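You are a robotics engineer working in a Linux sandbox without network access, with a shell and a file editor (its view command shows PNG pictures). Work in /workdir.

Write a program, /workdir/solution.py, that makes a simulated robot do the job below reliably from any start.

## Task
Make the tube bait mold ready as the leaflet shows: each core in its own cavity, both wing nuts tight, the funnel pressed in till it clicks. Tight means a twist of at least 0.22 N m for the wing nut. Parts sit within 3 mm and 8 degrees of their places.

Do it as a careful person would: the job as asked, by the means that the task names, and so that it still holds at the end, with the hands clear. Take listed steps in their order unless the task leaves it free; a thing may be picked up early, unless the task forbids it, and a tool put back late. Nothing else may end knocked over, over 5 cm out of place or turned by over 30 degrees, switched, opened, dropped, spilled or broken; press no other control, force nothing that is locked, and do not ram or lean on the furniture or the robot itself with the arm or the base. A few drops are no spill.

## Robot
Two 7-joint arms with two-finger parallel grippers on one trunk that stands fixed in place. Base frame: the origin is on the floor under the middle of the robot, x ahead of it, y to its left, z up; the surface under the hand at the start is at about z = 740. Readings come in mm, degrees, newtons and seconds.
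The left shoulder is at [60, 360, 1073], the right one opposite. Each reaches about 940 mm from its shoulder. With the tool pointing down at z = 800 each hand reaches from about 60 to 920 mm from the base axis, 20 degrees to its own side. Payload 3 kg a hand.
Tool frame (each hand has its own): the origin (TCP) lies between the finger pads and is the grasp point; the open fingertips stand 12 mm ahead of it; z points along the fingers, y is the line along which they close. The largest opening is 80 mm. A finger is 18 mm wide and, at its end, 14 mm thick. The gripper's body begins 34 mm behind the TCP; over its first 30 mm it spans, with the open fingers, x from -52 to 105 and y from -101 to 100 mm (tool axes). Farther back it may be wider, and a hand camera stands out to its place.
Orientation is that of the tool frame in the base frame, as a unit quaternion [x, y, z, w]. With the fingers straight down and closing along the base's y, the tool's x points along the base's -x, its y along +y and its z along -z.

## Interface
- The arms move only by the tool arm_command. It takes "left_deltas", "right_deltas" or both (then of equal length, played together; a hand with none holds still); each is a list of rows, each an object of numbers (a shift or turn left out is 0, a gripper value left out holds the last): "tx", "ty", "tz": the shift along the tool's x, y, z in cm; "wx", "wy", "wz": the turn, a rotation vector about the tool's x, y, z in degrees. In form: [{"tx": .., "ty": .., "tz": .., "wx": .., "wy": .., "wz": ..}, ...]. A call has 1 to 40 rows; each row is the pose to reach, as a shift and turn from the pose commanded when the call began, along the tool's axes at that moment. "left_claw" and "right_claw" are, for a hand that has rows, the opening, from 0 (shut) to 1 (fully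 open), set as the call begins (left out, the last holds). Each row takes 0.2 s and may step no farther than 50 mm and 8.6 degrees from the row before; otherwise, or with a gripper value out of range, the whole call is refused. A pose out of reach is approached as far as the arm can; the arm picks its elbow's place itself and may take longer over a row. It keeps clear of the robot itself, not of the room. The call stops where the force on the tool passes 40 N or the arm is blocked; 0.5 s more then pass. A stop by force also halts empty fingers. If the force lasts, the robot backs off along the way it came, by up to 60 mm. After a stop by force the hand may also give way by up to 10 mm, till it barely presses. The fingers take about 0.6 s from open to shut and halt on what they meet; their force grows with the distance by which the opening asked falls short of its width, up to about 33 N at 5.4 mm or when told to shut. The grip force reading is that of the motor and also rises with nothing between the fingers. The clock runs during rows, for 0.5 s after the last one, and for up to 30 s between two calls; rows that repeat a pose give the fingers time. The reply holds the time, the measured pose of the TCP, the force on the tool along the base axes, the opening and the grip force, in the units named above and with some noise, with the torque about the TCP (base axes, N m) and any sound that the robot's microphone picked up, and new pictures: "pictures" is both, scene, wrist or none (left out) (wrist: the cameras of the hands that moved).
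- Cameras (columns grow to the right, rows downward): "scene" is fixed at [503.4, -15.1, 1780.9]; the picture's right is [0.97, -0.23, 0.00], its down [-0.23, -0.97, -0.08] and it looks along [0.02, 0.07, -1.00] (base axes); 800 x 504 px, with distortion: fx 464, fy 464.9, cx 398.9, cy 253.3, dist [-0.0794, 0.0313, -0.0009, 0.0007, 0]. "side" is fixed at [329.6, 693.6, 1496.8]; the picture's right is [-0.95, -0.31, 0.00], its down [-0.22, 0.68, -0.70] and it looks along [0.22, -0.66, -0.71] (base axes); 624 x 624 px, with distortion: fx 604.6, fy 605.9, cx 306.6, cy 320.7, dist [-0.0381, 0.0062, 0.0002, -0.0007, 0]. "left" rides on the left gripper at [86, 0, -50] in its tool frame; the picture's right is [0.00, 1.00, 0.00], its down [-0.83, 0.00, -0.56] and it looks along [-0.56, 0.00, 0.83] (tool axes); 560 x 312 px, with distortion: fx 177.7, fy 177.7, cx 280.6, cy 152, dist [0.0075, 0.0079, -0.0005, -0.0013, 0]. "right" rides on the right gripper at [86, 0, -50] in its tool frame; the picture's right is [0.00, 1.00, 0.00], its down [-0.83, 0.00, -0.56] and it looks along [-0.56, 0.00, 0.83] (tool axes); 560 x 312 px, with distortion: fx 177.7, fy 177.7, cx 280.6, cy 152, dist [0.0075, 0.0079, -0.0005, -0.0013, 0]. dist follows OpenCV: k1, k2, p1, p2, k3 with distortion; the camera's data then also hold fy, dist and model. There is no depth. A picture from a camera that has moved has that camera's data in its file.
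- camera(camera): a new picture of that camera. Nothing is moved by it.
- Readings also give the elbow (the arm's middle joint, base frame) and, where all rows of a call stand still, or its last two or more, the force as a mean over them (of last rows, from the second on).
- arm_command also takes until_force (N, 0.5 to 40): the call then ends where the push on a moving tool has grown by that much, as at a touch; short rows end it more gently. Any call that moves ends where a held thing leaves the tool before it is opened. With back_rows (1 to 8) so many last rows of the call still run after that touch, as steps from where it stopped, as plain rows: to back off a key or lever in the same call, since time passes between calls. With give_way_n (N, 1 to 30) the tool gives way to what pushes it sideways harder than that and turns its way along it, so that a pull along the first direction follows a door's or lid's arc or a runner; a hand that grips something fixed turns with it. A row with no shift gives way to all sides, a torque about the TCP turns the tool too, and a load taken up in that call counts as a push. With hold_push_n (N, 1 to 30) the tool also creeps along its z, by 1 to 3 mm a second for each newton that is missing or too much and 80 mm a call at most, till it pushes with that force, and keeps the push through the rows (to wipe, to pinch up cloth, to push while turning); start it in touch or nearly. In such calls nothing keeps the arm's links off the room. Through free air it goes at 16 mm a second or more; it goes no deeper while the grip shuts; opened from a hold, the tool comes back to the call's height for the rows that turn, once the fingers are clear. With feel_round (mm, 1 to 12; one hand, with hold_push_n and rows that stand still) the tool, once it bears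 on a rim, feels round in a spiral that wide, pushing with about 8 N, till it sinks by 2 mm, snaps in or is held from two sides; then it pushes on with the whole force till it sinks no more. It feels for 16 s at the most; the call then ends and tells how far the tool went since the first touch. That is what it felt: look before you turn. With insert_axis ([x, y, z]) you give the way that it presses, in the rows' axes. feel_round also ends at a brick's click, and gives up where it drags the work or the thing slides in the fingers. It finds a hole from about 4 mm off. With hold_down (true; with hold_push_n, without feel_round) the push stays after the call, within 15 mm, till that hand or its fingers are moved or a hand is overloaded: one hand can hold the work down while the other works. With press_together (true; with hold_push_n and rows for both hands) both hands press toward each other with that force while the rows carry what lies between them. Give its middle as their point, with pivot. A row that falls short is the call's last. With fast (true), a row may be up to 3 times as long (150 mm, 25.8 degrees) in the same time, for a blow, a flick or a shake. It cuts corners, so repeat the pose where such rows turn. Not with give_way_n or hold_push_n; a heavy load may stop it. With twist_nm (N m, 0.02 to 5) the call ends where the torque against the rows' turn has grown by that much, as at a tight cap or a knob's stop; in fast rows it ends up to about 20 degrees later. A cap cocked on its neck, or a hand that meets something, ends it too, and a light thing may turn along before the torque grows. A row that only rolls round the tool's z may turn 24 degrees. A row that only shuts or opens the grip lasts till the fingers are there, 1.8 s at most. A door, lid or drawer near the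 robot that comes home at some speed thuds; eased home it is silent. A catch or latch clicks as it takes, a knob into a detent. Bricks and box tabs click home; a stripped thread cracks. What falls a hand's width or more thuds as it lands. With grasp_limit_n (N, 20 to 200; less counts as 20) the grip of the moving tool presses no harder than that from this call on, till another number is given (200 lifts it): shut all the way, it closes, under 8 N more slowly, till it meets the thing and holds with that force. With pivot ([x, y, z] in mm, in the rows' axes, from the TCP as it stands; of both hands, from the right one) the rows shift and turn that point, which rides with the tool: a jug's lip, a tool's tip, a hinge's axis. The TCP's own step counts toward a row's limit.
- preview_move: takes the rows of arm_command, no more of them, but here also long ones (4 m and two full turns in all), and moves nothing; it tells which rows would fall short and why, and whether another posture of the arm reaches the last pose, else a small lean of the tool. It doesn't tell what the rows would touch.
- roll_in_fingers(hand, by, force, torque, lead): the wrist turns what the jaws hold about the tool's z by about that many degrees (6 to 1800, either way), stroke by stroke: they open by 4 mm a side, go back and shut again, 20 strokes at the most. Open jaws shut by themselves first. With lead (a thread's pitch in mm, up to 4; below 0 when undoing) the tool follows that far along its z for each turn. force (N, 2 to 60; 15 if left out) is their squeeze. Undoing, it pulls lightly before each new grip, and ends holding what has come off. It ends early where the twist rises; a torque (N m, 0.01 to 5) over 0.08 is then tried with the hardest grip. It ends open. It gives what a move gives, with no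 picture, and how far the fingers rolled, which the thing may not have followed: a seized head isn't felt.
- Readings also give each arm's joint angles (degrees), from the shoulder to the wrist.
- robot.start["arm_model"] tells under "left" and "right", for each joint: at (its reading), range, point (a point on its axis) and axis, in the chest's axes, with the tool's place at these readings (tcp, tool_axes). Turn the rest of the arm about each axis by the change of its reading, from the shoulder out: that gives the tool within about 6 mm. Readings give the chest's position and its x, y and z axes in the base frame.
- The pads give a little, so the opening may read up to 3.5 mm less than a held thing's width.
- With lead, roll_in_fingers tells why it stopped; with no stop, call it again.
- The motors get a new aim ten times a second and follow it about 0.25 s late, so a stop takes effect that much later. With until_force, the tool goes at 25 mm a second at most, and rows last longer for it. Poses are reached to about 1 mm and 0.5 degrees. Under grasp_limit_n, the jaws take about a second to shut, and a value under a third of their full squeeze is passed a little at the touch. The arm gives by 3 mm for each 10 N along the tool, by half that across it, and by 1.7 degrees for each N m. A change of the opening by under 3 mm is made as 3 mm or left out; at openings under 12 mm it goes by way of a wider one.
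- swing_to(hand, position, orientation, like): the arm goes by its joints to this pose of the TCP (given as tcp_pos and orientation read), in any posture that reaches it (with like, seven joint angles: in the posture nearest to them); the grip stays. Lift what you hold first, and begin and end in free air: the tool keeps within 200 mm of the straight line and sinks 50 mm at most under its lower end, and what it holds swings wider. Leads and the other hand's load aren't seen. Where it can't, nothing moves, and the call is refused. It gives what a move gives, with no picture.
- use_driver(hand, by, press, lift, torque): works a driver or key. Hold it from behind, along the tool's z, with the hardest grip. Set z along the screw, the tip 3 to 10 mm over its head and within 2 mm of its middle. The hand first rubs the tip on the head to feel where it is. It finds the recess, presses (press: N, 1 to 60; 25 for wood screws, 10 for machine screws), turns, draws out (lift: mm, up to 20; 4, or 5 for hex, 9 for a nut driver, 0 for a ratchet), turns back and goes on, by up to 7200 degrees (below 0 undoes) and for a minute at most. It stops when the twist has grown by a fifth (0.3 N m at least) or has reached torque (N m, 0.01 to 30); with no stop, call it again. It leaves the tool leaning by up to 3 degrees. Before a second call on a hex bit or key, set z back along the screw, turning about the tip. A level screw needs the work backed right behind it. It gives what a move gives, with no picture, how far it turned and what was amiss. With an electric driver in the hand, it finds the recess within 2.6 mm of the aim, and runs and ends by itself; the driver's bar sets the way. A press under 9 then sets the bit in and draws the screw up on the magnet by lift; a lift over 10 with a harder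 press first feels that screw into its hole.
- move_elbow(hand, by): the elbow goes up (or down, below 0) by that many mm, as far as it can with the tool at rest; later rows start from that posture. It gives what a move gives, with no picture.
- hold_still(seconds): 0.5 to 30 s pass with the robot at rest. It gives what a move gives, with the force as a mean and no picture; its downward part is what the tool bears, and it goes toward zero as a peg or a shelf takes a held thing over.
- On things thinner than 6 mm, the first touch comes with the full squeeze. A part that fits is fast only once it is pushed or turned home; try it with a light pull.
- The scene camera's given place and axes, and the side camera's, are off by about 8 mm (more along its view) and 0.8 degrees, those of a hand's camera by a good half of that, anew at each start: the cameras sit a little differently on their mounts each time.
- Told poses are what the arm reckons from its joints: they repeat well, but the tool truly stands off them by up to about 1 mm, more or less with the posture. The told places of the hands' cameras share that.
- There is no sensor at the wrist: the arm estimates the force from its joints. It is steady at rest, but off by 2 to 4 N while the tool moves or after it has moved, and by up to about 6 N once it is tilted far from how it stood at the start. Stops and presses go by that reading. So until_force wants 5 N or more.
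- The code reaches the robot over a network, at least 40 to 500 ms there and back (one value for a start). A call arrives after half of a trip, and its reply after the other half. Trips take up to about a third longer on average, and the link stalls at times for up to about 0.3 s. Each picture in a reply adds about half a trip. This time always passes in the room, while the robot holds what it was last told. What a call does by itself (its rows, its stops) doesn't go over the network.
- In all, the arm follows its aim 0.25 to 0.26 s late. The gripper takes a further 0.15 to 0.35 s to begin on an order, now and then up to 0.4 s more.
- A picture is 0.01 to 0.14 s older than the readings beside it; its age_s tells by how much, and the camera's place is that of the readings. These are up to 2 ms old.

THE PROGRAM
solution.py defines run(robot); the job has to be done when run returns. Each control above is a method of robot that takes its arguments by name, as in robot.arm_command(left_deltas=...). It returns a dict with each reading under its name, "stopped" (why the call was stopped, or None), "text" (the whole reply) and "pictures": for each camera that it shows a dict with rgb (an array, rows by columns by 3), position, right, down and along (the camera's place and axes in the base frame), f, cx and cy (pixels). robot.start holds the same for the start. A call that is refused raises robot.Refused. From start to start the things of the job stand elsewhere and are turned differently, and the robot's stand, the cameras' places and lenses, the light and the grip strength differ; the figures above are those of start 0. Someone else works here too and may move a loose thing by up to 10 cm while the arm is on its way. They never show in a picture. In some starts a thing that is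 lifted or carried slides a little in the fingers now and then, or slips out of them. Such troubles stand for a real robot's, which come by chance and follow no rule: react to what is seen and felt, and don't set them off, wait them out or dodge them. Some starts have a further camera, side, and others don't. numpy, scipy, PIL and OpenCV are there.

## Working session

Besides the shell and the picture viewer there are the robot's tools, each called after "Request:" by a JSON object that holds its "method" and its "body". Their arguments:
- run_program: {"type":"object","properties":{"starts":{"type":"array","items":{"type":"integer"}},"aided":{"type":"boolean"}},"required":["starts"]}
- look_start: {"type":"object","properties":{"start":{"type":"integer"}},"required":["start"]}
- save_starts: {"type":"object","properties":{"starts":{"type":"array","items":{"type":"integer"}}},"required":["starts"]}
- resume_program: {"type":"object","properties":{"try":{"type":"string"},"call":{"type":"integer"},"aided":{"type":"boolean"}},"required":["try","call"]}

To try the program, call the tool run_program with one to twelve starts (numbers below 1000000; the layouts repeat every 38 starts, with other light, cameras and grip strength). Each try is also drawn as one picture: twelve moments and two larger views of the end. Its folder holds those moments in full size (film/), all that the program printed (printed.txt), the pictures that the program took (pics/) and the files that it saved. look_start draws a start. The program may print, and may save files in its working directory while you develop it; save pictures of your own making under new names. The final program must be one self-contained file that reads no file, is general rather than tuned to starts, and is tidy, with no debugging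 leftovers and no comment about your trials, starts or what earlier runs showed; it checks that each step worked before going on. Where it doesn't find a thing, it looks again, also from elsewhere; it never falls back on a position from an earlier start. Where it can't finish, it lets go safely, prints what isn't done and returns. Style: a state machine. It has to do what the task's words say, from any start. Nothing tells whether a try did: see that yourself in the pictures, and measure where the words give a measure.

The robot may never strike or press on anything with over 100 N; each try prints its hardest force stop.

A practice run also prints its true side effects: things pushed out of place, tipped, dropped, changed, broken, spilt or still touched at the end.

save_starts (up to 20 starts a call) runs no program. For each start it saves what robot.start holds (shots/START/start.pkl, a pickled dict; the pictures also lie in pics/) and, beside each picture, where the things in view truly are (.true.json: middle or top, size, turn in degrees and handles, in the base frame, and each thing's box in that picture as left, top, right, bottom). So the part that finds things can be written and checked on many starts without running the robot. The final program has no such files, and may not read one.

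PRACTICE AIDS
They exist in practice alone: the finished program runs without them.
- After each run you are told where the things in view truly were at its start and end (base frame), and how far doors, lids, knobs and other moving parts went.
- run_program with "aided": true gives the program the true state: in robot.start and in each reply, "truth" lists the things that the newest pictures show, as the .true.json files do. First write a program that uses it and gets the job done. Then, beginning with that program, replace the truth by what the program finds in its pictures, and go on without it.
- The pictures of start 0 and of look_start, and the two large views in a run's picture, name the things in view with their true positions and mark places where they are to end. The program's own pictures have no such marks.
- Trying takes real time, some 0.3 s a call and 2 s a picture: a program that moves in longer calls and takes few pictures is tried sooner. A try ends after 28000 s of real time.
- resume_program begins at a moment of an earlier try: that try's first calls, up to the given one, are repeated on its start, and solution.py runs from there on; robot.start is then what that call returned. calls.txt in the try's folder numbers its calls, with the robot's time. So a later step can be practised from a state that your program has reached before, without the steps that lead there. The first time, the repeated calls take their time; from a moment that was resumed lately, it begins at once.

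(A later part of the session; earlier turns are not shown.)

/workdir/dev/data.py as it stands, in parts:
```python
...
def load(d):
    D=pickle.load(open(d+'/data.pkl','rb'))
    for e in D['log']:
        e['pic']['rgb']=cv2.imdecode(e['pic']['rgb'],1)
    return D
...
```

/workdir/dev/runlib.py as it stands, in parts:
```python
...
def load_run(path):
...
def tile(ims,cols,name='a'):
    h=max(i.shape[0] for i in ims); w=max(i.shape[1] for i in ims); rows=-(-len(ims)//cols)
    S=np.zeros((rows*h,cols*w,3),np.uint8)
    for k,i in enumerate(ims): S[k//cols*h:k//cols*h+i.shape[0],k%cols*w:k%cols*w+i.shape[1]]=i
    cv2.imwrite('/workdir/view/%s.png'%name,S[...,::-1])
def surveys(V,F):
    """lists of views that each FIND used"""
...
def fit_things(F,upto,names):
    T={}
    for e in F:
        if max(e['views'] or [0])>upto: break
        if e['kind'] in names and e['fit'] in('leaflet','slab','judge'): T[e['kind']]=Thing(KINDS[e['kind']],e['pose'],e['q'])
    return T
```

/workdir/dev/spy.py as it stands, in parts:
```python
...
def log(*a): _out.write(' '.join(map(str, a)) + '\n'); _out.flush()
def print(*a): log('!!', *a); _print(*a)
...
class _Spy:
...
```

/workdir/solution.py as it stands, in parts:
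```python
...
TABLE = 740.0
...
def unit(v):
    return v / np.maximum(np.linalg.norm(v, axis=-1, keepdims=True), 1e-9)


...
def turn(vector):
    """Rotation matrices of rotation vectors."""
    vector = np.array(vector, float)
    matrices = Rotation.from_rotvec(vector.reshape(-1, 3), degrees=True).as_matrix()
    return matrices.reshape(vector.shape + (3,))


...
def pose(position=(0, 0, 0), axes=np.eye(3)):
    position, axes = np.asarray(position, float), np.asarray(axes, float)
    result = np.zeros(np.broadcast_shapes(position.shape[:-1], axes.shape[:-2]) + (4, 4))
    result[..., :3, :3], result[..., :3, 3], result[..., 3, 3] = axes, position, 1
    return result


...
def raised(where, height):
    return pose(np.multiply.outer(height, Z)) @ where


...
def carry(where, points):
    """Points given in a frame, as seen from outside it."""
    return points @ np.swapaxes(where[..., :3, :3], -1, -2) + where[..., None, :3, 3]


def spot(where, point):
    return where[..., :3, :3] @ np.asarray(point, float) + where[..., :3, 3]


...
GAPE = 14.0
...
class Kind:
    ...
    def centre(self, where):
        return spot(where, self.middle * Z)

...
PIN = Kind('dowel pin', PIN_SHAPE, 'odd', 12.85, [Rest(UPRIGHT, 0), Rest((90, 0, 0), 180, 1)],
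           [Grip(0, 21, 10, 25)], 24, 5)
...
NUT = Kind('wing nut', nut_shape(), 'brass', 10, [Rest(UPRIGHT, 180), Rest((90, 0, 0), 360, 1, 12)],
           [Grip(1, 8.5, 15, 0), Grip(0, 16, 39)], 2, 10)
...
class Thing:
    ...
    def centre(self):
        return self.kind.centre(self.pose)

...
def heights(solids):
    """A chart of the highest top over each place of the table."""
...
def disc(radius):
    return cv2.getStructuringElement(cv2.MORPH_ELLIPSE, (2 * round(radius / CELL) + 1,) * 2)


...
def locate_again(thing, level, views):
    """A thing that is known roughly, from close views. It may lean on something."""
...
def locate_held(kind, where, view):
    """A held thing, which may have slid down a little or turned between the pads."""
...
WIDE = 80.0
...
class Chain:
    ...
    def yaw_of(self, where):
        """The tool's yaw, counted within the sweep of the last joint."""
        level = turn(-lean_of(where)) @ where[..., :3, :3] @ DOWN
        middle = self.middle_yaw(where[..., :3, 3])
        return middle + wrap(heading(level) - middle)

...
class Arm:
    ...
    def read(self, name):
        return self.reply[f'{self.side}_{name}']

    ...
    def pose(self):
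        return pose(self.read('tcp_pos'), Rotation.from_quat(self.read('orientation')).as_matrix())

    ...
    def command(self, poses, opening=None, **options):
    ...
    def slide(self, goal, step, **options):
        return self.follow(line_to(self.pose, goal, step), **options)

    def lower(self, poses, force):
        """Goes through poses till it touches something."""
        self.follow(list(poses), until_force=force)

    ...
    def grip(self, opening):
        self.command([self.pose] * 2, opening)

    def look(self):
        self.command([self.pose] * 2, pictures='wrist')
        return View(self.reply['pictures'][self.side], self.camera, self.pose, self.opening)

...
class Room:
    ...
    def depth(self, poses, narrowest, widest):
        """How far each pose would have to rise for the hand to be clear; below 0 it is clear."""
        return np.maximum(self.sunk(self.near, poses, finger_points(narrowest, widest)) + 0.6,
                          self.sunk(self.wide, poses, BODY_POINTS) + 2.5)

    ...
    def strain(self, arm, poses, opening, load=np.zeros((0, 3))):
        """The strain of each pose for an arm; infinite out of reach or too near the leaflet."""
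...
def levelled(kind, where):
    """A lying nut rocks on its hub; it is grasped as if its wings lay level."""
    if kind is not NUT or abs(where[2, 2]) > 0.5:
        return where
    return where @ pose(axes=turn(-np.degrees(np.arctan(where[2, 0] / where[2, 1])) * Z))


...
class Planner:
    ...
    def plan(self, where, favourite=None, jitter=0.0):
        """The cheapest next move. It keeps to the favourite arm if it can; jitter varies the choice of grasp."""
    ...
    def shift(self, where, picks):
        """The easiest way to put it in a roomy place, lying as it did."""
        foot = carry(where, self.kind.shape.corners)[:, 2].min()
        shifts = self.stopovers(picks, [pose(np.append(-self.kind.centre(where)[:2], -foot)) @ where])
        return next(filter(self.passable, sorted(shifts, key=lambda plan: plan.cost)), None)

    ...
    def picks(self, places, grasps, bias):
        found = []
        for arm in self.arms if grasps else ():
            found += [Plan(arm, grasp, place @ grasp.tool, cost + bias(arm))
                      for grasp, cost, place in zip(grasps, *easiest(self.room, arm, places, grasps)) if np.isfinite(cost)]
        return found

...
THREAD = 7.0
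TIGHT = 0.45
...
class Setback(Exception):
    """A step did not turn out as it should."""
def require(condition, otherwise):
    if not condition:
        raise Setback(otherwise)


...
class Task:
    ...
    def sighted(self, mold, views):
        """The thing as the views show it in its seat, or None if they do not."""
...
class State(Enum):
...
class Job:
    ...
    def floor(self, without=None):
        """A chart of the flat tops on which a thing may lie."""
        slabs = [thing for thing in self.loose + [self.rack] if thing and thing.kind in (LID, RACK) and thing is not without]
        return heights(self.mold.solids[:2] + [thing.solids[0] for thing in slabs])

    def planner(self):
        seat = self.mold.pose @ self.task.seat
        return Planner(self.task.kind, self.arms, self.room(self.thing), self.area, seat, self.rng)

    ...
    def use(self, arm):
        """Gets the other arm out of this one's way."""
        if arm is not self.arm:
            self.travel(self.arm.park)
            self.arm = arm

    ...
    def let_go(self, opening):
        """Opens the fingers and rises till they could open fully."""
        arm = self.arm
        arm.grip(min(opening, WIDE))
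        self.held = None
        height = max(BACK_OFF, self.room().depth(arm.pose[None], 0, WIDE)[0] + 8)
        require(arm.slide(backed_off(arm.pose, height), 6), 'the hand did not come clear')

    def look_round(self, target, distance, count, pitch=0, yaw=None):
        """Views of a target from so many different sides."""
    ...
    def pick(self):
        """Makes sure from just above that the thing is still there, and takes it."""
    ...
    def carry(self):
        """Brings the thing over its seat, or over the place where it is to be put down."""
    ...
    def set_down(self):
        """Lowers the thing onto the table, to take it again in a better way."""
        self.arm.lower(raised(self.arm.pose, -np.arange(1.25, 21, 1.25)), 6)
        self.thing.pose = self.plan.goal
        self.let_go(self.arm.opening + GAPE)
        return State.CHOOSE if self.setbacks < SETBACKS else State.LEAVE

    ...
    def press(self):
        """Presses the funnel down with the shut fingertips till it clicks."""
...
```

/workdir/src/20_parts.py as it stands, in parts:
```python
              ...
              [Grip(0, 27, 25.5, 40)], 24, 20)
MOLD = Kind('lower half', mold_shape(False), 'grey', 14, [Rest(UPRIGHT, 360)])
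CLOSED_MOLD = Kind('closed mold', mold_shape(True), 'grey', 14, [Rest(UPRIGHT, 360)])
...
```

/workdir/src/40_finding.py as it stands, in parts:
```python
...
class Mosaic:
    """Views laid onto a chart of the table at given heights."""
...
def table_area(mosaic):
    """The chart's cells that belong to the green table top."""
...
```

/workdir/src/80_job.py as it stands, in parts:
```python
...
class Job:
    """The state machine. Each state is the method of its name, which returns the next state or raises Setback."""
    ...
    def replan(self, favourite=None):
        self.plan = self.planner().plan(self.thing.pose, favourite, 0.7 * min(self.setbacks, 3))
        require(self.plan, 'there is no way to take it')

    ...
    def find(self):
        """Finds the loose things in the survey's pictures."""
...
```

View /workdir/view/a.png

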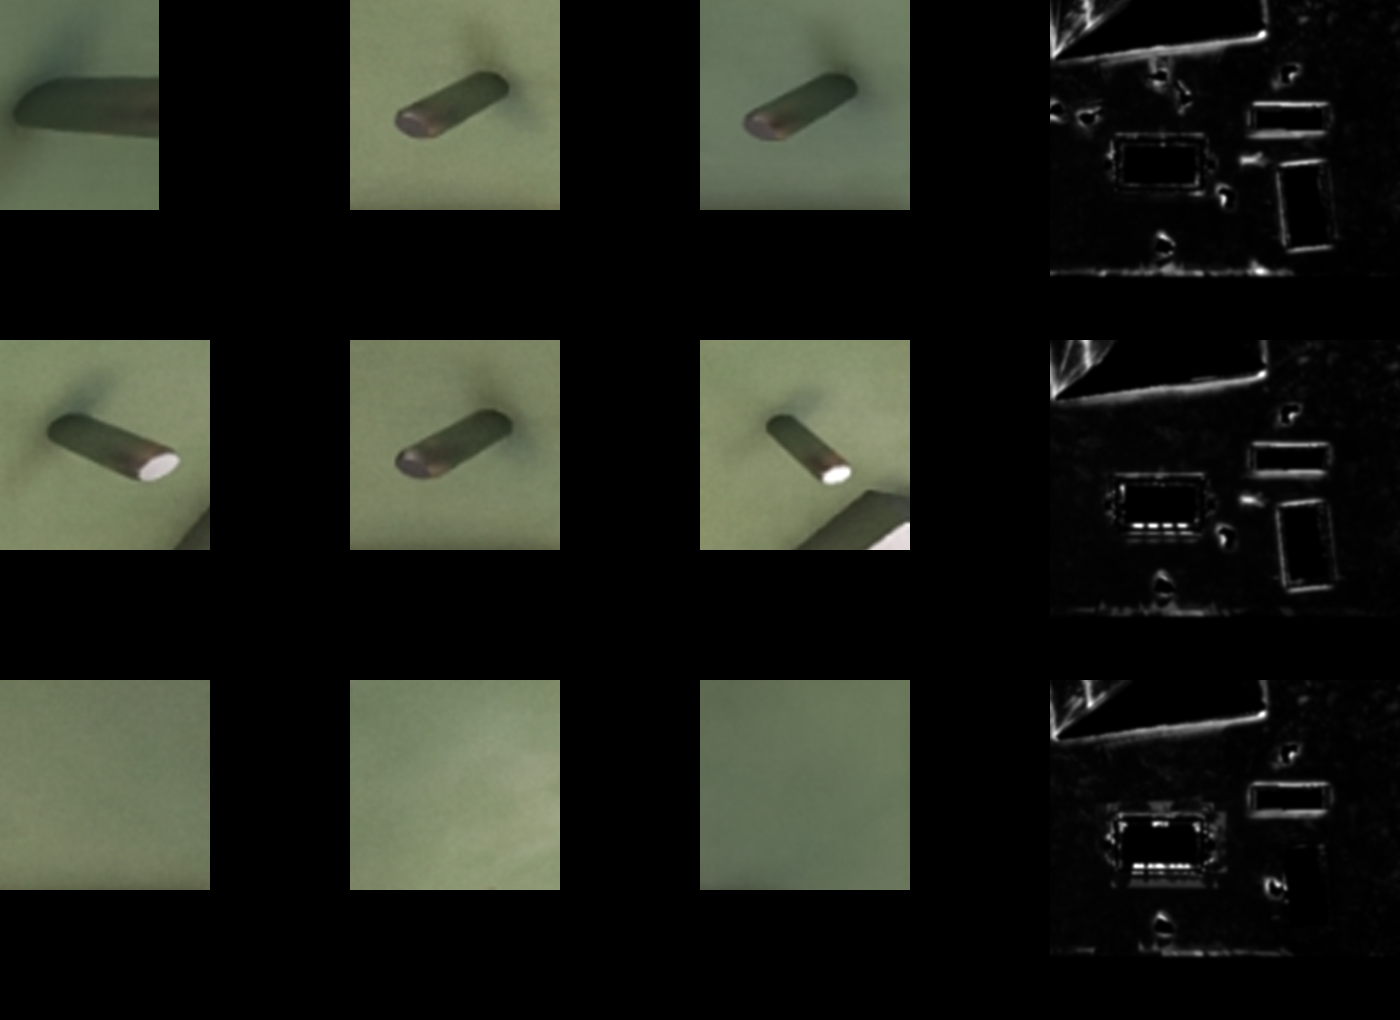

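```bash
cd /workdir && python3 - <<'EOF'
import re
def sub(path, old, new, count=1):
    s=open(path).read(); assert s.count(old)>=1, (path, old[:60]); open(path,'w').write(s.replace(old,new,count))
import glob
A=glob.glob('src/50_*')[0]; J=glob.glob('src/80_*')[0]; Fi=glob.glob('src/40_*')[0]; R=glob.glob('src/60_*')[0]
# --- posture
sub(A, '''    def solve(self, goals):
        """For each goal: how strained the posture is (infinite out of reach), and the joints' places."""
        bearing = self.bearing(goals[:, :3, 3])
        angles = np.tile([0.0, 30, 0, 95, 0, 55, 0], (len(goals), 1))
        angles[:, 0], angles[:, 6] = self.sense * bearing, self.sense * (bearing - self.yaw_of(goals))
''', '''    def upright(self, goals):
        """Joint angles with the elbow up that bring the tool near each goal."""
        bearing = self.bearing(goals[:, :3, 3])
        angles = np.tile([0.0, 30, 0, 95, 0, 55, 0], (len(goals), 1))
        angles[:, 0], angles[:, 6] = self.sense * bearing, self.sense * (bearing - self.yaw_of(goals))
        return angles

    def solve(self, goals):
        """For each goal: how strained the posture is (infinite out of reach), and the joints' places."""
        angles = self.upright(goals)
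''')
sub(A, '''    def rows(self, poses):''', '''    @property
    def swivel(self):
        """How far the elbow has drifted to the side, as it does when the hand turns."""
        return abs(self.read('joint angles')[2])

    def raise_elbow(self):
        self.reply = self.robot.move_elbow(hand=self.side, by=300)

    def swing_to_park(self):
        quaternion = Rotation.from_matrix(self.park[:3, :3]).as_quat()
        self.reply = self.robot.swing_to(hand=self.side, position=self.park[:3, 3].tolist(), orientation=quaternion.tolist(),
                                         like=self.chain.upright(self.park[None])[0].tolist())

    def rows(self, poses):''')
sub(A, '''    def twist(self):
        """The mean torque about the vertical that the tool bears at rest."""
        readings = []
        for _ in range(4):''', '''    def roll(self, yaw, step, **options):
        """Turns the upright tool about its own axis to a yaw; False if it was stopped."""
        angle = self.chain.yaw_of(self.pose) - yaw
        angles = np.linspace(0, angle, math.ceil(abs(angle) / step) + 1)[1:]
        options[f'{self.side}_deltas'] = [{'wz': float(angle)} for angle in angles]
        self.reply = self.robot.arm_command(**options)
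        return not self.reply['stopped']

    def twist(self):
        """The mean torque about the vertical that the tool bears at rest."""
        readings = []
        for _ in range(3):''')
sub(J, '''            self.travel(self.arm.park)
            self.arm = arm

    def travel(self, goal, opening=WIDE):
        arm = self.arm
        if self.held is None:''', '''            self.park()
            self.arm = arm

    def park(self):
        self.travel(self.arm.park)
        if self.arm.swivel > 8:
            self.arm.swing_to_park()

    def travel(self, goal, opening=WIDE):
        arm = self.arm
        if arm.swivel > 80 and self.held is None and goal is not arm.park:
            self.park()
        if arm.swivel > 25:
            arm.raise_elbow()
        if self.held is None:''')
sub(J, '''        self.travel(self.arm.park)
        return State.END''', '''        self.park()
        return State.END''')
# --- tighten
s=open(J).read()
a=s.index("        for _ in range(16):\n            arm.grip(0)"); b=s.index("    def press(self):")
s=s[:a]+'''        for stroke in range(24):
            arm.grip(0)
            require(13 < arm.opening < 20, 'the fingers did not get hold of its hub')
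            stopped = not arm.roll(last, 8, twist_nm=TIGHT, **({'hold_push_n': 6} if stroke < 2 else {}))
            twist = arm.twist() if stopped else None
            arm.grip(opening)
            if stopped and twist - arm.twist() > 0.7 * TIGHT:
                self.let_go(opening)
                task.sitting = task.sighted(mold, [arm.look()])
                require(task.sitting, 'it is not on its stud')
                require(task.sitting.pose[2, 3] < (mold @ task.seat)[2, 3] - THREAD + 3, 'it binds before it is down')
                task.fastened = True
                return State.CHOOSE
            if arm.chain.yaw_of(arm.pose) < last + 20:
                require(arm.roll(arm.chain.yaw_of(arm.pose) + 180, 20), 'the fingers met something')
            arm.slide(pose(place, arm.pose[:3, :3]), 3)
        raise Setback('it does not get tight')

'''+s[b:]
open(J,'w').write(s)
# --- pins
sub(J, '''        floor, area = self.floor(), cv2.erode(self.area, disc(8))
''', '''        floor = self.floor()
        area = cv2.erode(self.area * (heights(self.leaflet.solids) <= TABLE), disc(10))
''')
sub(J, "(4 if kind is PIN else 2)", "(10 if kind is PIN else 3)")
# --- recover
sub(J, '''        self.let_go(arm.opening + GAPE * (arm.read('grasp_force') > 5))
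''', '''        try:
            self.let_go(arm.opening + GAPE * (arm.read('grasp_force') > 5))
            self.park()
        except Setback:
            require(arm.pose[2, 3] > TABLE + 130, 'the hand is stuck')
            arm.swing_to_park()
''')
EOF
cat > dev/e2.py <<'EOF'
class Exp(Job):
    def choose(self):
        rng = np.random.default_rng(int(self.robot.start['left_tcp_pos'][0] * 10))
        self.task = self.tasks[7]
        nuts = [t for t in self.loose if t.kind is NUT]
        self.thing = thing = min(nuts, key=lambda t: t.centre[0])
        # bring it to a roomy place, lying
        pl = self.planner()
        self.plan = pl.shift(levelled(NUT, thing.pose), pl.picks(levelled(NUT, thing.pose) @ NUT.twins, NUT.grasps, lambda a: 0))
        self.use(self.plan.arm); arm = self.arm
        def see():
            for k in range(3):
                views = self.look_round(thing.centre, 135, 2)
                c = min((u['centre'] for u in _S['truth'] if u['name'] == 'wing nut'), key=lambda c: math.dist(c, thing.centre))
                far = math.dist(c, thing.centre) > 25
                thing.pose = pose(np.append((c - thing.centre)[:2], 0)) @ thing.pose
                if not far: break
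            thing.pose = locate_again(thing, TABLE, views).pose
        see()
        pl = self.planner()
        self.plan = pl.shift(levelled(NUT, thing.pose), [p for p in pl.picks(levelled(NUT, thing.pose) @ NUT.twins, NUT.grasps, lambda a: 0) if p.arm is arm])
        self.pick(); self.carry(); self.set_down()
        for trial in range(16):
            see()
            where = levelled(NUT, thing.pose); roll = np.degrees(np.arcsin(thing.pose[2, 0]))
            if abs(thing.pose[2, 2]) > 0.5: log('UPRIGHT'); break
            axis = unit(where[:3, 2] * (1, 1, 0))
            lean = rng.choice([30, 45, 45]); h = rng.choice([12, 14.5, 17]); touch = rng.random() < 0.6; slow = rng.random() < 0.5
            best = None
            for sign, flip in itertools.product((1, -1), (1, -1)):
                closing = np.cross(axis, Z) * flip
                pointing = -Z * np.cos(np.radians(lean)) + sign * axis * np.sin(np.radians(lean))
                R = np.column_stack([np.cross(closing, pointing), closing, pointing])
                corner = min((R @ (x, 0, 12) for x in (-9, 9)), key=lambda c: c[2])
                P = pose(np.append(spot(where, h * Z)[:2], TABLE + 1.2) - corner, R)
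                room = self.room(thing); c = room.strain(arm, P[None], 53)[0] + rng.random()
                if room.depth(P[None], 39, 53)[0] < 0 and np.isfinite(c) and (best is None or c < best[0]): best = c, P, sign
            if best is None: log('no way', lean); continue
            _, P, sign = best
            self.travel(raised(P, 20), 53)
            arm.slide(raised(P, 4), 4)
            if touch: arm.lower(raised(P, np.arange(3, -5, -0.7)), 5)
            else: arm.slide(P, 2)
            z = arm.pose[2, 3] - P[2, 3] + 1.2
            arm.command([arm.pose] * 6, 32, grasp_limit_n=25 if slow else 200)
            w = arm.opening
            arm.slide(raised(arm.pose, 10), 3); v = arm.look(); w2 = arm.opening
            got = w2 > 35
            held = locate_held(NUT, raised(thing.pose, 10), v) if got else None
            log('TRIAL roll %.0f lean %d sign %d h %.1f touch %d slow %d corner %.1f -> w %.1f %.1f %s' % (roll, lean, sign, h, touch, slow, z, w, w2, 'OK roll %.0f' % np.degrees(np.arcsin(held.pose[2, 0])) if got else 'FAIL'))
            if got:
                arm.lower(raised(arm.pose, -np.arange(1, 9.1, 1)), 5)
                if abs(roll) < 8: arm.slide(pose(arm.pose[:3, 3] + 3 * Z, turn(rng.choice([-8, 8]) * axis) @ arm.pose[:3, :3]), 2)
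            self.let_go(53)
        return State.LEAVE
def run(robot):
    _S['truth'] = robot.start.get('truth', [])
    try: Exp(_Spy(robot)).run()
    except Exception: log(traceback.format_exc())
EOF
cat src/[0-9]*.py dev/spy.py dev/e2.py > solution.py; python3 -m py_compile solution.py; rm -rf __pycache__
```

```text
(no output)
```

Request:
{"method": "run_program", "body": {"starts": [0,1,2,3,4,5,6,7], "aided": true}}

```text
start 0: the program ran to its end; ended at 598 s after 232 calls; force stops 0; side effects: none; picture: runs/019_start0/film.png
truly, at the start (base frame, mm): mold core middle [747.0, 138.0, 751.0], turned -3.0 degrees; mold core middle [671.0, 266.0, 751.0], turned -146.0 degrees; mold core middle [715.0, 84.0, 751.0], turned -67.0 degrees; mold core middle [676.0, 356.0, 751.0], turned 18.0 degrees; dowel pin middle [579.0, -48.0, 753.0], turned -130.0 degrees; dowel pin middle [356.0, -71.0, 753.0], turned -152.0 degrees; upper mold half middle [489.0, -163.0, 763.0], turned -174.0 degrees; wing nut middle [753.0, -128.0, 748.0], turned -39.0 degrees; wing nut middle [505.0, -6.0, 748.0], turned -158.0 degrees; sprue funnel middle [403.0, 118.0, 751.0], turned -116.0 degrees; pin rack middle [665.0, -130.0, 748.0], turned -90.0 degrees
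truly, at the end (base frame, mm): mold core middle [747.0, 138.0, 751.0], turned -3.0 degrees; mold core middle [671.0, 266.0, 751.0], turned -146.0 degrees; mold core middle [715.0, 84.0, 751.0], turned -67.0 degrees; mold core middle [676.0, 356.0, 751.0], turned 18.0 degrees; dowel pin middle [579.0, -48.0, 753.0], turned -130.0 degrees; dowel pin middle [356.0, -71.0, 753.0], turned -152.0 degrees; upper mold half middle [489.0, -163.0, 763.0], turned -174.0 degrees; wing nut middle [753.0, -128.0, 748.0], turned -39.0 degrees; wing nut middle [432.0, -38.0, 751.0], turned 91.0 degrees; sprue funnel middle [403.0, 118.0, 751.0], turned -116.0 degrees
Not done: red core, yellow core, green core, blue core, first dowel pin, second dowel pin, upper half, first wing nut, second wing nut, funnel.

start 1: the program ran to its end; ended at 189 s after 73 calls; force stops 0; side effects: none; picture: runs/019_start1/film.png
truly, at the start (base frame, mm): mold core middle [586.0, 87.0, 751.0], turned 17.0 degrees; mold core middle [627.0, 248.0, 751.0], turned -25.0 degrees; mold core middle [639.0, 95.0, 751.0], turned -22.0 degrees; mold core middle [564.0, 229.0, 751.0], turned -22.0 degrees; dowel pin middle [850.0, -351.0, 753.0], turned -157.0 degrees; dowel pin middle [736.0, -286.0, 753.0], turned -58.0 degrees; upper mold half middle [605.0, -317.0, 763.0], turned -70.0 degrees; wing nut middle [633.0, 5.0, 748.0], turned 35.0 degrees; wing nut middle [738.0, -443.0, 748.0], turned -149.0 degrees; sprue funnel middle [608.0, -57.0, 751.0], turned -15.0 degrees
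truly, at the end (base frame, mm): mold core middle [586.0, 87.0, 751.0], turned 17.0 degrees; mold core middle [627.0, 248.0, 751.0], turned -25.0 degrees; mold core middle [639.0, 95.0, 751.0], turned -22.0 degrees; mold core middle [564.0, 229.0, 751.0], turned -22.0 degrees; dowel pin middle [850.0, -351.0, 753.0], turned -157.0 degrees; dowel pin middle [736.0, -286.0, 753.0], turned -58.0 degrees; upper mold half middle [605.0, -317.0, 763.0], turned -70.0 degrees; wing nut middle [633.0, 5.0, 748.0], turned 35.0 degrees; wing nut middle [738.0, -443.0, 748.0], turned -149.0 degrees; sprue funnel middle [608.0, -57.0, 751.0], turned -15.0 degrees; mold leaflet middle [977.0, -198.0, 873.0], turned -89.0 degrees; pin rack middle [815.0, -330.0, 748.0], turned -90.0 degrees

start 2: the program did not end by itself; ended at 202 s after 78 calls; force stops 0; side effects: none; picture: runs/019_start2/film.png
truly, at the start (base frame, mm): mold core middle [623.0, 319.0, 751.0], turned -77.0 degrees; mold core middle [601.0, 264.0, 751.0], turned -52.0 degrees; mold core middle [775.0, 220.0, 751.0], turned -106.0 degrees; mold core middle [748.0, 319.0, 751.0], turned 161.0 degrees; dowel pin middle [722.0, -353.0, 753.0], turned 180.0 degrees; dowel pin middle [722.0, -145.0, 753.0], turned -117.0 degrees; upper mold half middle [637.0, -190.0, 763.0], turned -88.0 degrees; wing nut middle [573.0, 74.0, 748.0], turned 95.0 degrees; wing nut middle [542.0, -166.0, 748.0], turned -140.0 degrees; sprue funnel middle [841.0, -189.0, 751.0], turned -95.0 degrees; pin rack middle [765.0, -230.0, 748.0], turned -90.0 degrees; mold leaflet middle [928.0, 138.0, 873.0], turned -92.0 degrees
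truly, at the end (base frame, mm): mold core middle [623.0, 319.0, 751.0], turned -77.0 degrees; mold core middle [601.0, 264.0, 751.0], turned -52.0 degrees; mold core middle [775.0, 220.0, 751.0], turned -106.0 degrees; mold core middle [748.0, 319.0, 751.0], turned 161.0 degrees; dowel pin middle [722.0, -353.0, 753.0], turned 180.0 degrees; dowel pin middle [722.0, -145.0, 753.0], turned -117.0 degrees; upper mold half middle [637.0, -190.0, 763.0], turned -88.0 degrees; wing nut middle [573.0, 74.0, 748.0], turned 95.0 degrees; wing nut middle [542.0, -166.0, 748.0], turned -140.0 degrees; sprue funnel middle [841.0, -189.0, 751.0], turned -95.0 degrees; mold leaflet middle [928.0, 138.0, 873.0], turned -92.0 degrees; pin rack middle [765.0, -230.0, 748.0], turned -90.0 degrees

start 3: the program ran to its end; ended at 546 s after 209 calls; force stops 0; side effects: none; picture: runs/019_start3/film.png
truly, at the start (base frame, mm): mold core middle [514.0, 57.0, 751.0], turned -7.0 degrees; mold core middle [636.0, 237.0, 751.0], turned 101.0 degrees; mold core middle [711.0, 154.0, 751.0], turned 23.0 degrees; mold core middle [490.0, -11.0, 751.0], turned -19.0 degrees; dowel pin middle [670.0, -212.0, 753.0], turned 124.0 degrees; dowel pin middle [481.0, -66.0, 753.0], turned 152.0 degrees; upper mold half middle [611.0, -352.0, 763.0], turned -92.0 degrees; wing nut middle [448.0, -311.0, 748.0], turned 178.0 degrees; wing nut middle [463.0, -494.0, 748.0], turned -178.0 degrees; sprue funnel middle [530.0, -422.0, 751.0], turned -8.0 degrees; pin rack middle [715.0, -330.0, 748.0], turned -90.0 degrees
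truly, at the end (base frame, mm): mold core middle [514.0, 57.0, 751.0], turned -7.0 degrees; mold core middle [636.0, 237.0, 751.0], turned 101.0 degrees; mold core middle [711.0, 154.0, 751.0], turned 23.0 degrees; mold core middle [490.0, -11.0, 751.0], turned -19.0 degrees; dowel pin middle [670.0, -212.0, 753.0], turned 124.0 degrees; dowel pin middle [481.0, -66.0, 753.0], turned 152.0 degrees; upper mold half middle [611.0, -352.0, 763.0], turned -92.0 degrees; wing nut middle [490.0, -225.0, 748.0], turned 108.0 degrees; wing nut middle [463.0, -494.0, 748.0], turned -178.0 degrees; sprue funnel middle [530.0, -422.0, 751.0], turned -8.0 degrees
Not done: red core, yellow core, green core, blue core, first dowel pin, second dowel pin, upper half, first wing nut, second wing nut, funnel.

start 4: the program ran to its end; ended at 914 s after 357 calls; force stops 0; side effects: none; picture: runs/019_start4/film.png
truly, at the start (base frame, mm): mold core middle [692.0, 246.0, 751.0], turned 171.0 degrees; mold core middle [688.0, 388.0, 751.0], turned -73.0 degrees; mold core middle [827.0, 76.0, 751.0], turned -59.0 degrees; mold core middle [616.0, -10.0, 751.0], turned -158.0 degrees; dowel pin middle [781.0, -164.0, 753.0], turned 132.0 degrees; dowel pin middle [597.0, -134.0, 753.0], turned -74.0 degrees; upper mold half middle [655.0, -271.0, 763.0], turned -116.0 degrees; wing nut middle [578.0, 89.0, 748.0], turned -159.0 degrees; wing nut middle [560.0, -46.0, 748.0], turned 102.0 degrees; sprue funnel middle [839.0, -118.0, 751.0], turned 15.0 degrees; pin rack middle [815.0, -280.0, 748.0], turned -90.0 degrees
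truly, at the end (base frame, mm): mold core middle [692.0, 246.0, 751.0], turned 171.0 degrees; mold core middle [688.0, 388.0, 751.0], turned -73.0 degrees; mold core middle [827.0, 76.0, 751.0], turned -59.0 degrees; mold core middle [616.0, -10.0, 751.0], turned -158.0 degrees; dowel pin middle [781.0, -164.0, 753.0], turned 132.0 degrees; dowel pin middle [597.0, -134.0, 753.0], turned -74.0 degrees; upper mold half middle [655.0, -271.0, 763.0], turned -116.0 degrees; wing nut middle [578.0, 89.0, 748.0], turned -159.0 degrees; wing nut middle [590.0, -72.0, 747.0], turned 89.0 degrees; sprue funnel middle [839.0, -118.0, 751.0], turned 15.0 degrees
Not done: red core, yellow core, green core, blue core, first dowel pin, second dowel pin, upper half, first wing nut, second wing nut, funnel.

start 5: the program ran to its end; ended at 566 s after 214 calls; force stops 0; side effects: none; picture: runs/019_start5/film.png
truly, at the start (base frame, mm): mold core middle [603.0, 262.0, 751.0], turned -98.0 degrees; mold core middle [478.0, 497.0, 751.0], turned -94.0 degrees; mold core middle [456.0, 302.0, 751.0], turned -153.0 degrees; mold core middle [561.0, 460.0, 751.0], turned -180.0 degrees; dowel pin middle [461.0, 139.0, 753.0], turned 11.0 degrees; dowel pin middle [710.0, -61.0, 753.0], turned 65.0 degrees; upper mold half middle [535.0, -122.0, 763.0], turned -65.0 degrees; wing nut middle [550.0, 329.0, 748.0], turned -15.0 degrees; wing nut middle [479.0, 66.0, 748.0], turned -76.0 degrees; sprue funnel middle [639.0, -125.0, 751.0], turned -79.0 degrees; pin rack middle [715.0, -180.0, 748.0], turned -90.0 degrees
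truly, at the end (base frame, mm): mold core middle [603.0, 262.0, 751.0], turned -98.0 degrees; mold core middle [478.0, 497.0, 751.0], turned -94.0 degrees; mold core middle [456.0, 302.0, 751.0], turned -153.0 degrees; mold core middle [561.0, 460.0, 751.0], turned -180.0 degrees; dowel pin middle [461.0, 139.0, 753.0], turned 11.0 degrees; dowel pin middle [710.0, -61.0, 753.0], turned 65.0 degrees; upper mold half middle [535.0, -122.0, 763.0], turned -65.0 degrees; wing nut middle [550.0, 329.0, 748.0], turned -15.0 degrees; wing nut middle [476.0, 58.0, 748.0], turned 140.0 degrees; sprue funnel middle [639.0, -125.0, 751.0], turned -79.0 degrees
Not done: red core, yellow core, green core, blue core, first dowel pin, second dowel pin, upper half, first wing nut, second wing nut, funnel.

start 6: the program did not end by itself; ended at 188 s after 72 calls; force stops 0; side effects: none; picture: runs/019_start6/film.png
truly, at the start (base frame, mm): mold core middle [714.0, 112.0, 751.0], turned -23.0 degrees; mold core middle [683.0, 278.0, 751.0], turned 95.0 degrees; mold core middle [619.0, 208.0, 751.0], turned -32.0 degrees; mold core middle [441.0, 90.0, 751.0], turned -79.0 degrees; dowel pin middle [617.0, 131.0, 753.0], turned -138.0 degrees; dowel pin middle [789.0, -333.0, 753.0], turned -49.0 degrees; upper mold half middle [539.0, -184.0, 763.0], turned 58.0 degrees; wing nut middle [759.0, -109.0, 748.0], turned -136.0 degrees; wing nut middle [378.0, 100.0, 748.0], turned -61.0 degrees; sprue funnel middle [414.0, -37.0, 751.0], turned 153.0 degrees; pin rack middle [665.0, -230.0, 748.0], turned -90.0 degrees
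truly, at the end (base frame, mm): mold core middle [714.0, 112.0, 751.0], turned -23.0 degrees; mold core middle [683.0, 278.0, 751.0], turned 95.0 degrees; mold core middle [619.0, 208.0, 751.0], turned -32.0 degrees; mold core middle [441.0, 90.0, 751.0], turned -79.0 degrees; dowel pin middle [617.0, 131.0, 753.0], turned -138.0 degrees; dowel pin middle [789.0, -333.0, 753.0], turned -49.0 degrees; upper mold half middle [539.0, -184.0, 763.0], turned 58.0 degrees; wing nut middle [759.0, -109.0, 748.0], turned -136.0 degrees; wing nut middle [378.0, 100.0, 748.0], turned -61.0 degrees; sprue funnel middle [414.0, -37.0, 751.0], turned 153.0 degrees; pin rack middle [665.0, -230.0, 748.0], turned -90.0 degrees; mold leaflet middle [901.0, 63.0, 873.0], turned -89.0 degrees

start 7: the program ran to its end; ended at 542 s after 212 calls; force stops 0; side effects: none; picture: runs/019_start7/film.png
truly, at the start (base frame, mm): mold core middle [717.0, 202.0, 751.0], turned -150.0 degrees; mold core middle [528.0, 111.0, 751.0], turned 159.0 degrees; mold core middle [772.0, 12.0, 751.0], turned -113.0 degrees; mold core middle [511.0, 328.0, 751.0], turned -107.0 degrees; dowel pin middle [785.0, -166.0, 753.0], turned 65.0 degrees; dowel pin middle [470.0, -170.0, 753.0], turned 64.0 degrees; upper mold half middle [564.0, -230.0, 763.0], turned -80.0 degrees; wing nut middle [494.0, -77.0, 748.0], turned 176.0 degrees; wing nut middle [429.0, -228.0, 748.0], turned 67.0 degrees; sprue funnel middle [793.0, -287.0, 751.0], turned -74.0 degrees; pin rack middle [715.0, -280.0, 748.0], turned -90.0 degrees
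truly, at the end (base frame, mm): mold core middle [717.0, 202.0, 751.0], turned -150.0 degrees; mold core middle [528.0, 111.0, 751.0], turned 159.0 degrees; mold core middle [772.0, 12.0, 751.0], turned -113.0 degrees; mold core middle [511.0, 328.0, 751.0], turned -107.0 degrees; dowel pin middle [785.0, -166.0, 753.0], turned 65.0 degrees; dowel pin middle [470.0, -170.0, 753.0], turned 64.0 degrees; upper mold half middle [564.0, -230.0, 763.0], turned -80.0 degrees; wing nut middle [494.0, -77.0, 748.0], turned 176.0 degrees; wing nut middle [473.0, 10.0, 748.0], turned 70.0 degrees; sprue funnel middle [793.0, -287.0, 751.0], turned -74.0 degrees
Not done: red core, yellow core, green core, blue core, first dowel pin, second dowel pin, upper half, first wing nut, second wing nut, funnel.
```

```bash
cd /workdir; for s in 0 1 2 3 4 5 6 7; do echo "== $s"; grep -E 'TRIAL|UPRIGHT|^!!|Error|no way' runs/019_start$s/out.txt | grep -v 'Not done' | cut -c1-110; done; for s in 1 2 6; do tail -4 runs/019_start$s/out.txt | cut -c1-200; tail -3 runs/019_start$s/printed.txt; done
```

```text
== 0
no way 45
no way 45
TRIAL roll 14 lean 30 sign 1 h 17.0 touch 1 slow 1 corner 0.1 -> w 37.5 30.8 FAIL
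TRIAL roll -9 lean 30 sign 1 h 14.5 touch 0 slow 1 corner 0.8 -> w 37.6 37.6 OK roll -9
TRIAL roll -10 lean 45 sign -1 h 17.0 touch 0 slow 1 corner 0.7 -> w 30.9 30.5 FAIL
no way 45
TRIAL roll -12 lean 30 sign 1 h 17.0 touch 1 slow 1 corner 0.1 -> w 37.8 37.8 OK roll -12
no way 45
TRIAL roll -12 lean 30 sign 1 h 12.0 touch 0 slow 1 corner 1.6 -> w 32.3 32.2 FAIL
TRIAL roll -8 lean 30 sign -1 h 12.0 touch 1 slow 1 corner 0.2 -> w 38.0 38.0 OK roll -9
TRIAL roll -14 lean 45 sign -1 h 14.5 touch 0 slow 0 corner 1.7 -> w 37.7 37.7 OK roll -14
TRIAL roll -16 lean 45 sign -1 h 17.0 touch 1 slow 1 corner -0.0 -> w 30.2 33.2 FAIL
UPRIGHT
== 1
AttributeError: 'NoneType' object has no attribute 'arm'
== 2
== 3
no way 45
no way 45
TRIAL roll -16 lean 30 sign -1 h 14.5 touch 0 slow 0 corner 0.9 -> w 37.5 37.5 OK roll -16
TRIAL roll -15 lean 30 sign -1 h 12.0 touch 0 slow 0 corner 0.5 -> w 32.0 32.0 FAIL
TRIAL roll -16 lean 30 sign -1 h 12.0 touch 0 slow 0 corner 1.9 -> w 37.5 37.5 OK roll -16
no way 45
TRIAL roll -15 lean 30 sign -1 h 12.0 touch 1 slow 1 corner 0.5 -> w 38.0 38.0 OK roll -15
TRIAL roll -15 lean 30 sign -1 h 17.0 touch 0 slow 0 corner 1.1 -> w 32.4 32.4 FAIL
no way 45
no way 45
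no way 45
no way 45
no way 45
no way 45
no way 45
no way 45
== 4
TRIAL roll -15 lean 45 sign 1 h 12.0 touch 0 slow 1 corner 1.8 -> w 29.3 31.9 FAIL
TRIAL roll 1 lean 45 sign 1 h 12.0 touch 0 slow 1 corner 1.3 -> w 38.7 38.7 OK roll 1
TRIAL roll 16 lean 30 sign -1 h 14.5 touch 0 slow 0 corner 0.7 -> w 37.4 37.4 OK roll 16
TRIAL roll 14 lean 45 sign 1 h 17.0 touch 0 slow 0 corner 1.2 -> w 32.1 31.9 FAIL
TRIAL roll 14 lean 30 sign 1 h 14.5 touch 1 slow 0 corner 0.8 -> w 37.4 37.4 OK roll 14
TRIAL roll 15 lean 45 sign 1 h 12.0 touch 1 slow 0 corner 0.5 -> w 37.6 31.7 FAIL
TRIAL roll 1 lean 45 sign 1 h 12.0 touch 0 slow 1 corner 1.4 -> w 38.7 38.7 OK roll 1
TRIAL roll -12 lean 45 sign 1 h 12.0 touch 0 slow 0 corner 1.3 -> w 37.6 37.6 OK roll -12
TRIAL roll 14 lean 45 sign 1 h 12.0 touch 0 slow 1 corner 1.3 -> w 31.7 31.7 FAIL
TRIAL roll 16 lean 45 sign 1 h 14.5 touch 0 slow 0 corner 0.9 -> w 37.2 37.2 OK roll 16
TRIAL roll -7 lean 30 sign 1 h 14.5 touch 1 slow 1 corner 0.6 -> w 38.7 38.7 OK roll -7
TRIAL roll -12 lean 45 sign 1 h 17.0 touch 0 slow 1 corner 1.1 -> w 37.8 37.8 OK roll -12
TRIAL roll -13 lean 45 sign 1 h 17.0 touch 1 slow 0 corner 0.3 -> w 37.4 37.4 OK roll -13
TRIAL roll -14 lean 45 sign 1 h 17.0 touch 0 slow 0 corner 1.3 -> w 37.0 31.7 FAIL
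TRIAL roll -12 lean 30 sign 1 h 12.0 touch 0 slow 1 corner 1.2 -> w 37.6 37.6 OK roll -12
TRIAL roll -13 lean 45 sign 1 h 12.0 touch 1 slow 1 corner 0.5 -> w 37.8 37.8 OK roll -13
== 5
no way 45
TRIAL roll -14 lean 30 sign 1 h 17.0 touch 1 slow 0 corner -0.7 -> w 37.8 37.8 OK roll -14
no way 45
TRIAL roll -13 lean 30 sign 1 h 12.0 touch 0 slow 1 corner 1.6 -> w 32.1 31.9 FAIL
TRIAL roll -15 lean 30 sign 1 h 17.0 touch 0 slow 0 corner 1.0 -> w 37.6 37.6 OK roll -14
no way 45
no way 45
no way 45
TRIAL roll -14 lean 30 sign 1 h 14.5 touch 1 slow 1 corner -0.8 -> w 38.0 38.0 OK roll -14
no way 45
no way 45
no way 45
no way 45
no way 45
no way 45
TRIAL roll -16 lean 30 sign 1 h 12.0 touch 1 slow 0 corner -0.4 -> w 37.8 37.8 OK roll -16
== 6
== 7
TRIAL roll 16 lean 30 sign 1 h 12.0 touch 0 slow 1 corner 1.7 -> w 38.0 38.0 OK roll 16
TRIAL roll 15 lean 30 sign 1 h 14.5 touch 1 slow 0 corner 0.4 -> w 37.5 37.5 OK roll 15
no way 45
no way 45
no way 45
no way 45
no way 45
TRIAL roll 15 lean 30 sign 1 h 17.0 touch 0 slow 1 corner 0.3 -> w 37.3 31.5 FAIL
no way 45
no way 45
no way 45
no way 45
no way 45
no way 45
TRIAL roll 16 lean 30 sign 1 h 17.0 touch 1 slow 1 corner 0.3 -> w 37.5 32.2 FAIL
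TRIAL roll 13 lean 30 sign 1 h 14.5 touch 0 slow 1 corner 0.7 -> w 37.8 37.8 OK roll 13
    self.use(self.plan.arm); arm = self.arm
             ^^^^^^^^^^^^^
AttributeError: 'NoneType' object has no attribute 'arm'

   cal right [670.1  30.2 740.2] -89.95 [ 3.3  1.   3.1 -0.3  0.  -0.2]
FIND red core  [call 78 clock 202 real 172]
   slab rack q1.33 [ 765.1 -229.9  747.8] yaw 90 tilt 0 | off [ 0.1  0.1 -0.2] yaw -90 tilt 0 [13, 14, 10, 12]
   slab upper half q0.98 [ 637.4 -190.2  762.4] yaw -88 tilt 0 | off [ 0.4 -0.2 -0.6] yaw -88 tilt 0 [14, 10, 11, 24]
   cal right [570.2  29.7 740.1] -90.14 [-2.3 -2.1  0.4  0.1  0.4  0.1]
FIND red core  [call 72 clock 188 real 159]
   slab rack q1.37 [ 664.7 -230.2  748. ] yaw 90 tilt 0 | off [-0.3 -0.2 -0. ] yaw -90 tilt 0 [10, 20, 24, 27]
   slab upper half q0.92 [ 539.2 -184.6  762.8] yaw 58 tilt 0 | off [ 0.2 -0.6 -0.2] yaw 58 tilt 0 [10, 22, 7, 21]
```

```bash
cd /workdir && free -m; cat /sys/fs/cgroup/memory.max /sys/fs/cgroup/memory.peak /sys/fs/cgroup/memory.events 2>&1 | head -12; nproc; dmesg 2>/dev/null | tail -3; ls runs/019_start2; cat runs/019_start2/printed.txt | tail -5; tail -2 runs/019_start2/calls.txt | cut -c1-200; grep -h '^END\|^FIND\|^SURVEY\|^CALIB\|^CHOOSE' runs/019_start[04]/out.txt
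```

```text
               total        used        free      shared  buff/cache   available
Mem:            3984         326        3570          13         306        3658
Swap:              0           0           0
cat: /sys/fs/cgroup/memory.max: No such file or directory
cat: /sys/fs/cgroup/memory.peak: No such file or directory
cat: /sys/fs/cgroup/memory.events: No such file or directory
2
calls.txt
film
film.png
out.txt
pics
pics.pkl
printed.txt
solution.py
77 200.6 s arm_command
78 201.8 s arm_command
SURVEY red core  [call 18 clock 41 real 35]
CALIBRATE red core  [call 50 clock 119 real 97]
FIND red core  [call 74 clock 221 real 567]
SURVEY red core  [call 18 clock 43 real 36]
CALIBRATE red core  [call 50 clock 130 real 104]
FIND red core  [call 73 clock 235 real 575]
```

```bash
cd /workdir && cat > dev/t15.py <<'EOF'
import resource
exec(open('/workdir/dev/runlib.py').read())
def rss(t): print(t,'peak MB',resource.getrusage(0).ru_maxrss//1024,'cpu %.1f'%time.process_time())
run=sys.argv[1]; V,F=load_run(run); rss('load')
start=pickle.load(open('/workdir/shots/%d/start.pkl'%(int(run.split('start')[1])%38),'rb'))
class R: pass
R.start=start; R.Refused=KeyError
job=Job(R); s=surveys(V,F)[0]; T=fit_things(F,s[-1].n,('leaflet','lower half'))
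job.leaflet,job.mold,job.views=T['leaflet'],T['lower half'],s
job.area=table_area(Mosaic(s,TABLE+8)); rss('area')
job.find(); rss('find')
for t in job.loose: print(t.kind.name,round(t.quality,2),t.centre)
for task in job.tasks[::3]+job.tasks[7:8]:
    job.task=task; job.thing=[t for t in job.loose if t.kind is task.kind][0]; job.replan(); rss(task.name)
EOF
python3 dev/t15.py runs/019_start4
```

```text
load peak MB 305 cpu 0.8
area peak MB 533 cpu 1.9
find peak MB 838 cpu 16.2
upper half 0.88 [ 654.88 -271.61  747.09]
red core 1.1 [693.89 257.97 751.37]
yellow core 0.81 [673.96 384.02 751.33]
green core 0.88 [812.9   66.66 751.4 ]
blue core 0.86 [609.61   8.97 751.77]
funnel 0.95 [ 835.49 -118.83  750.65]
wing nut 0.81 [559.34 -44.67 748.33]
wing nut 0.75 [579.99  89.63 747.89]
dowel pin 0.72 [ 781.41 -163.29  752.61]
dowel pin 0.7 [ 596.   -133.69  752.8 ]
red core peak MB 839 cpu 16.4
blue core peak MB 840 cpu 16.5
upper half peak MB 840 cpu 16.7
funnel peak MB 841 cpu 17.6
first wing nut peak MB 841 cpu 19.7
```

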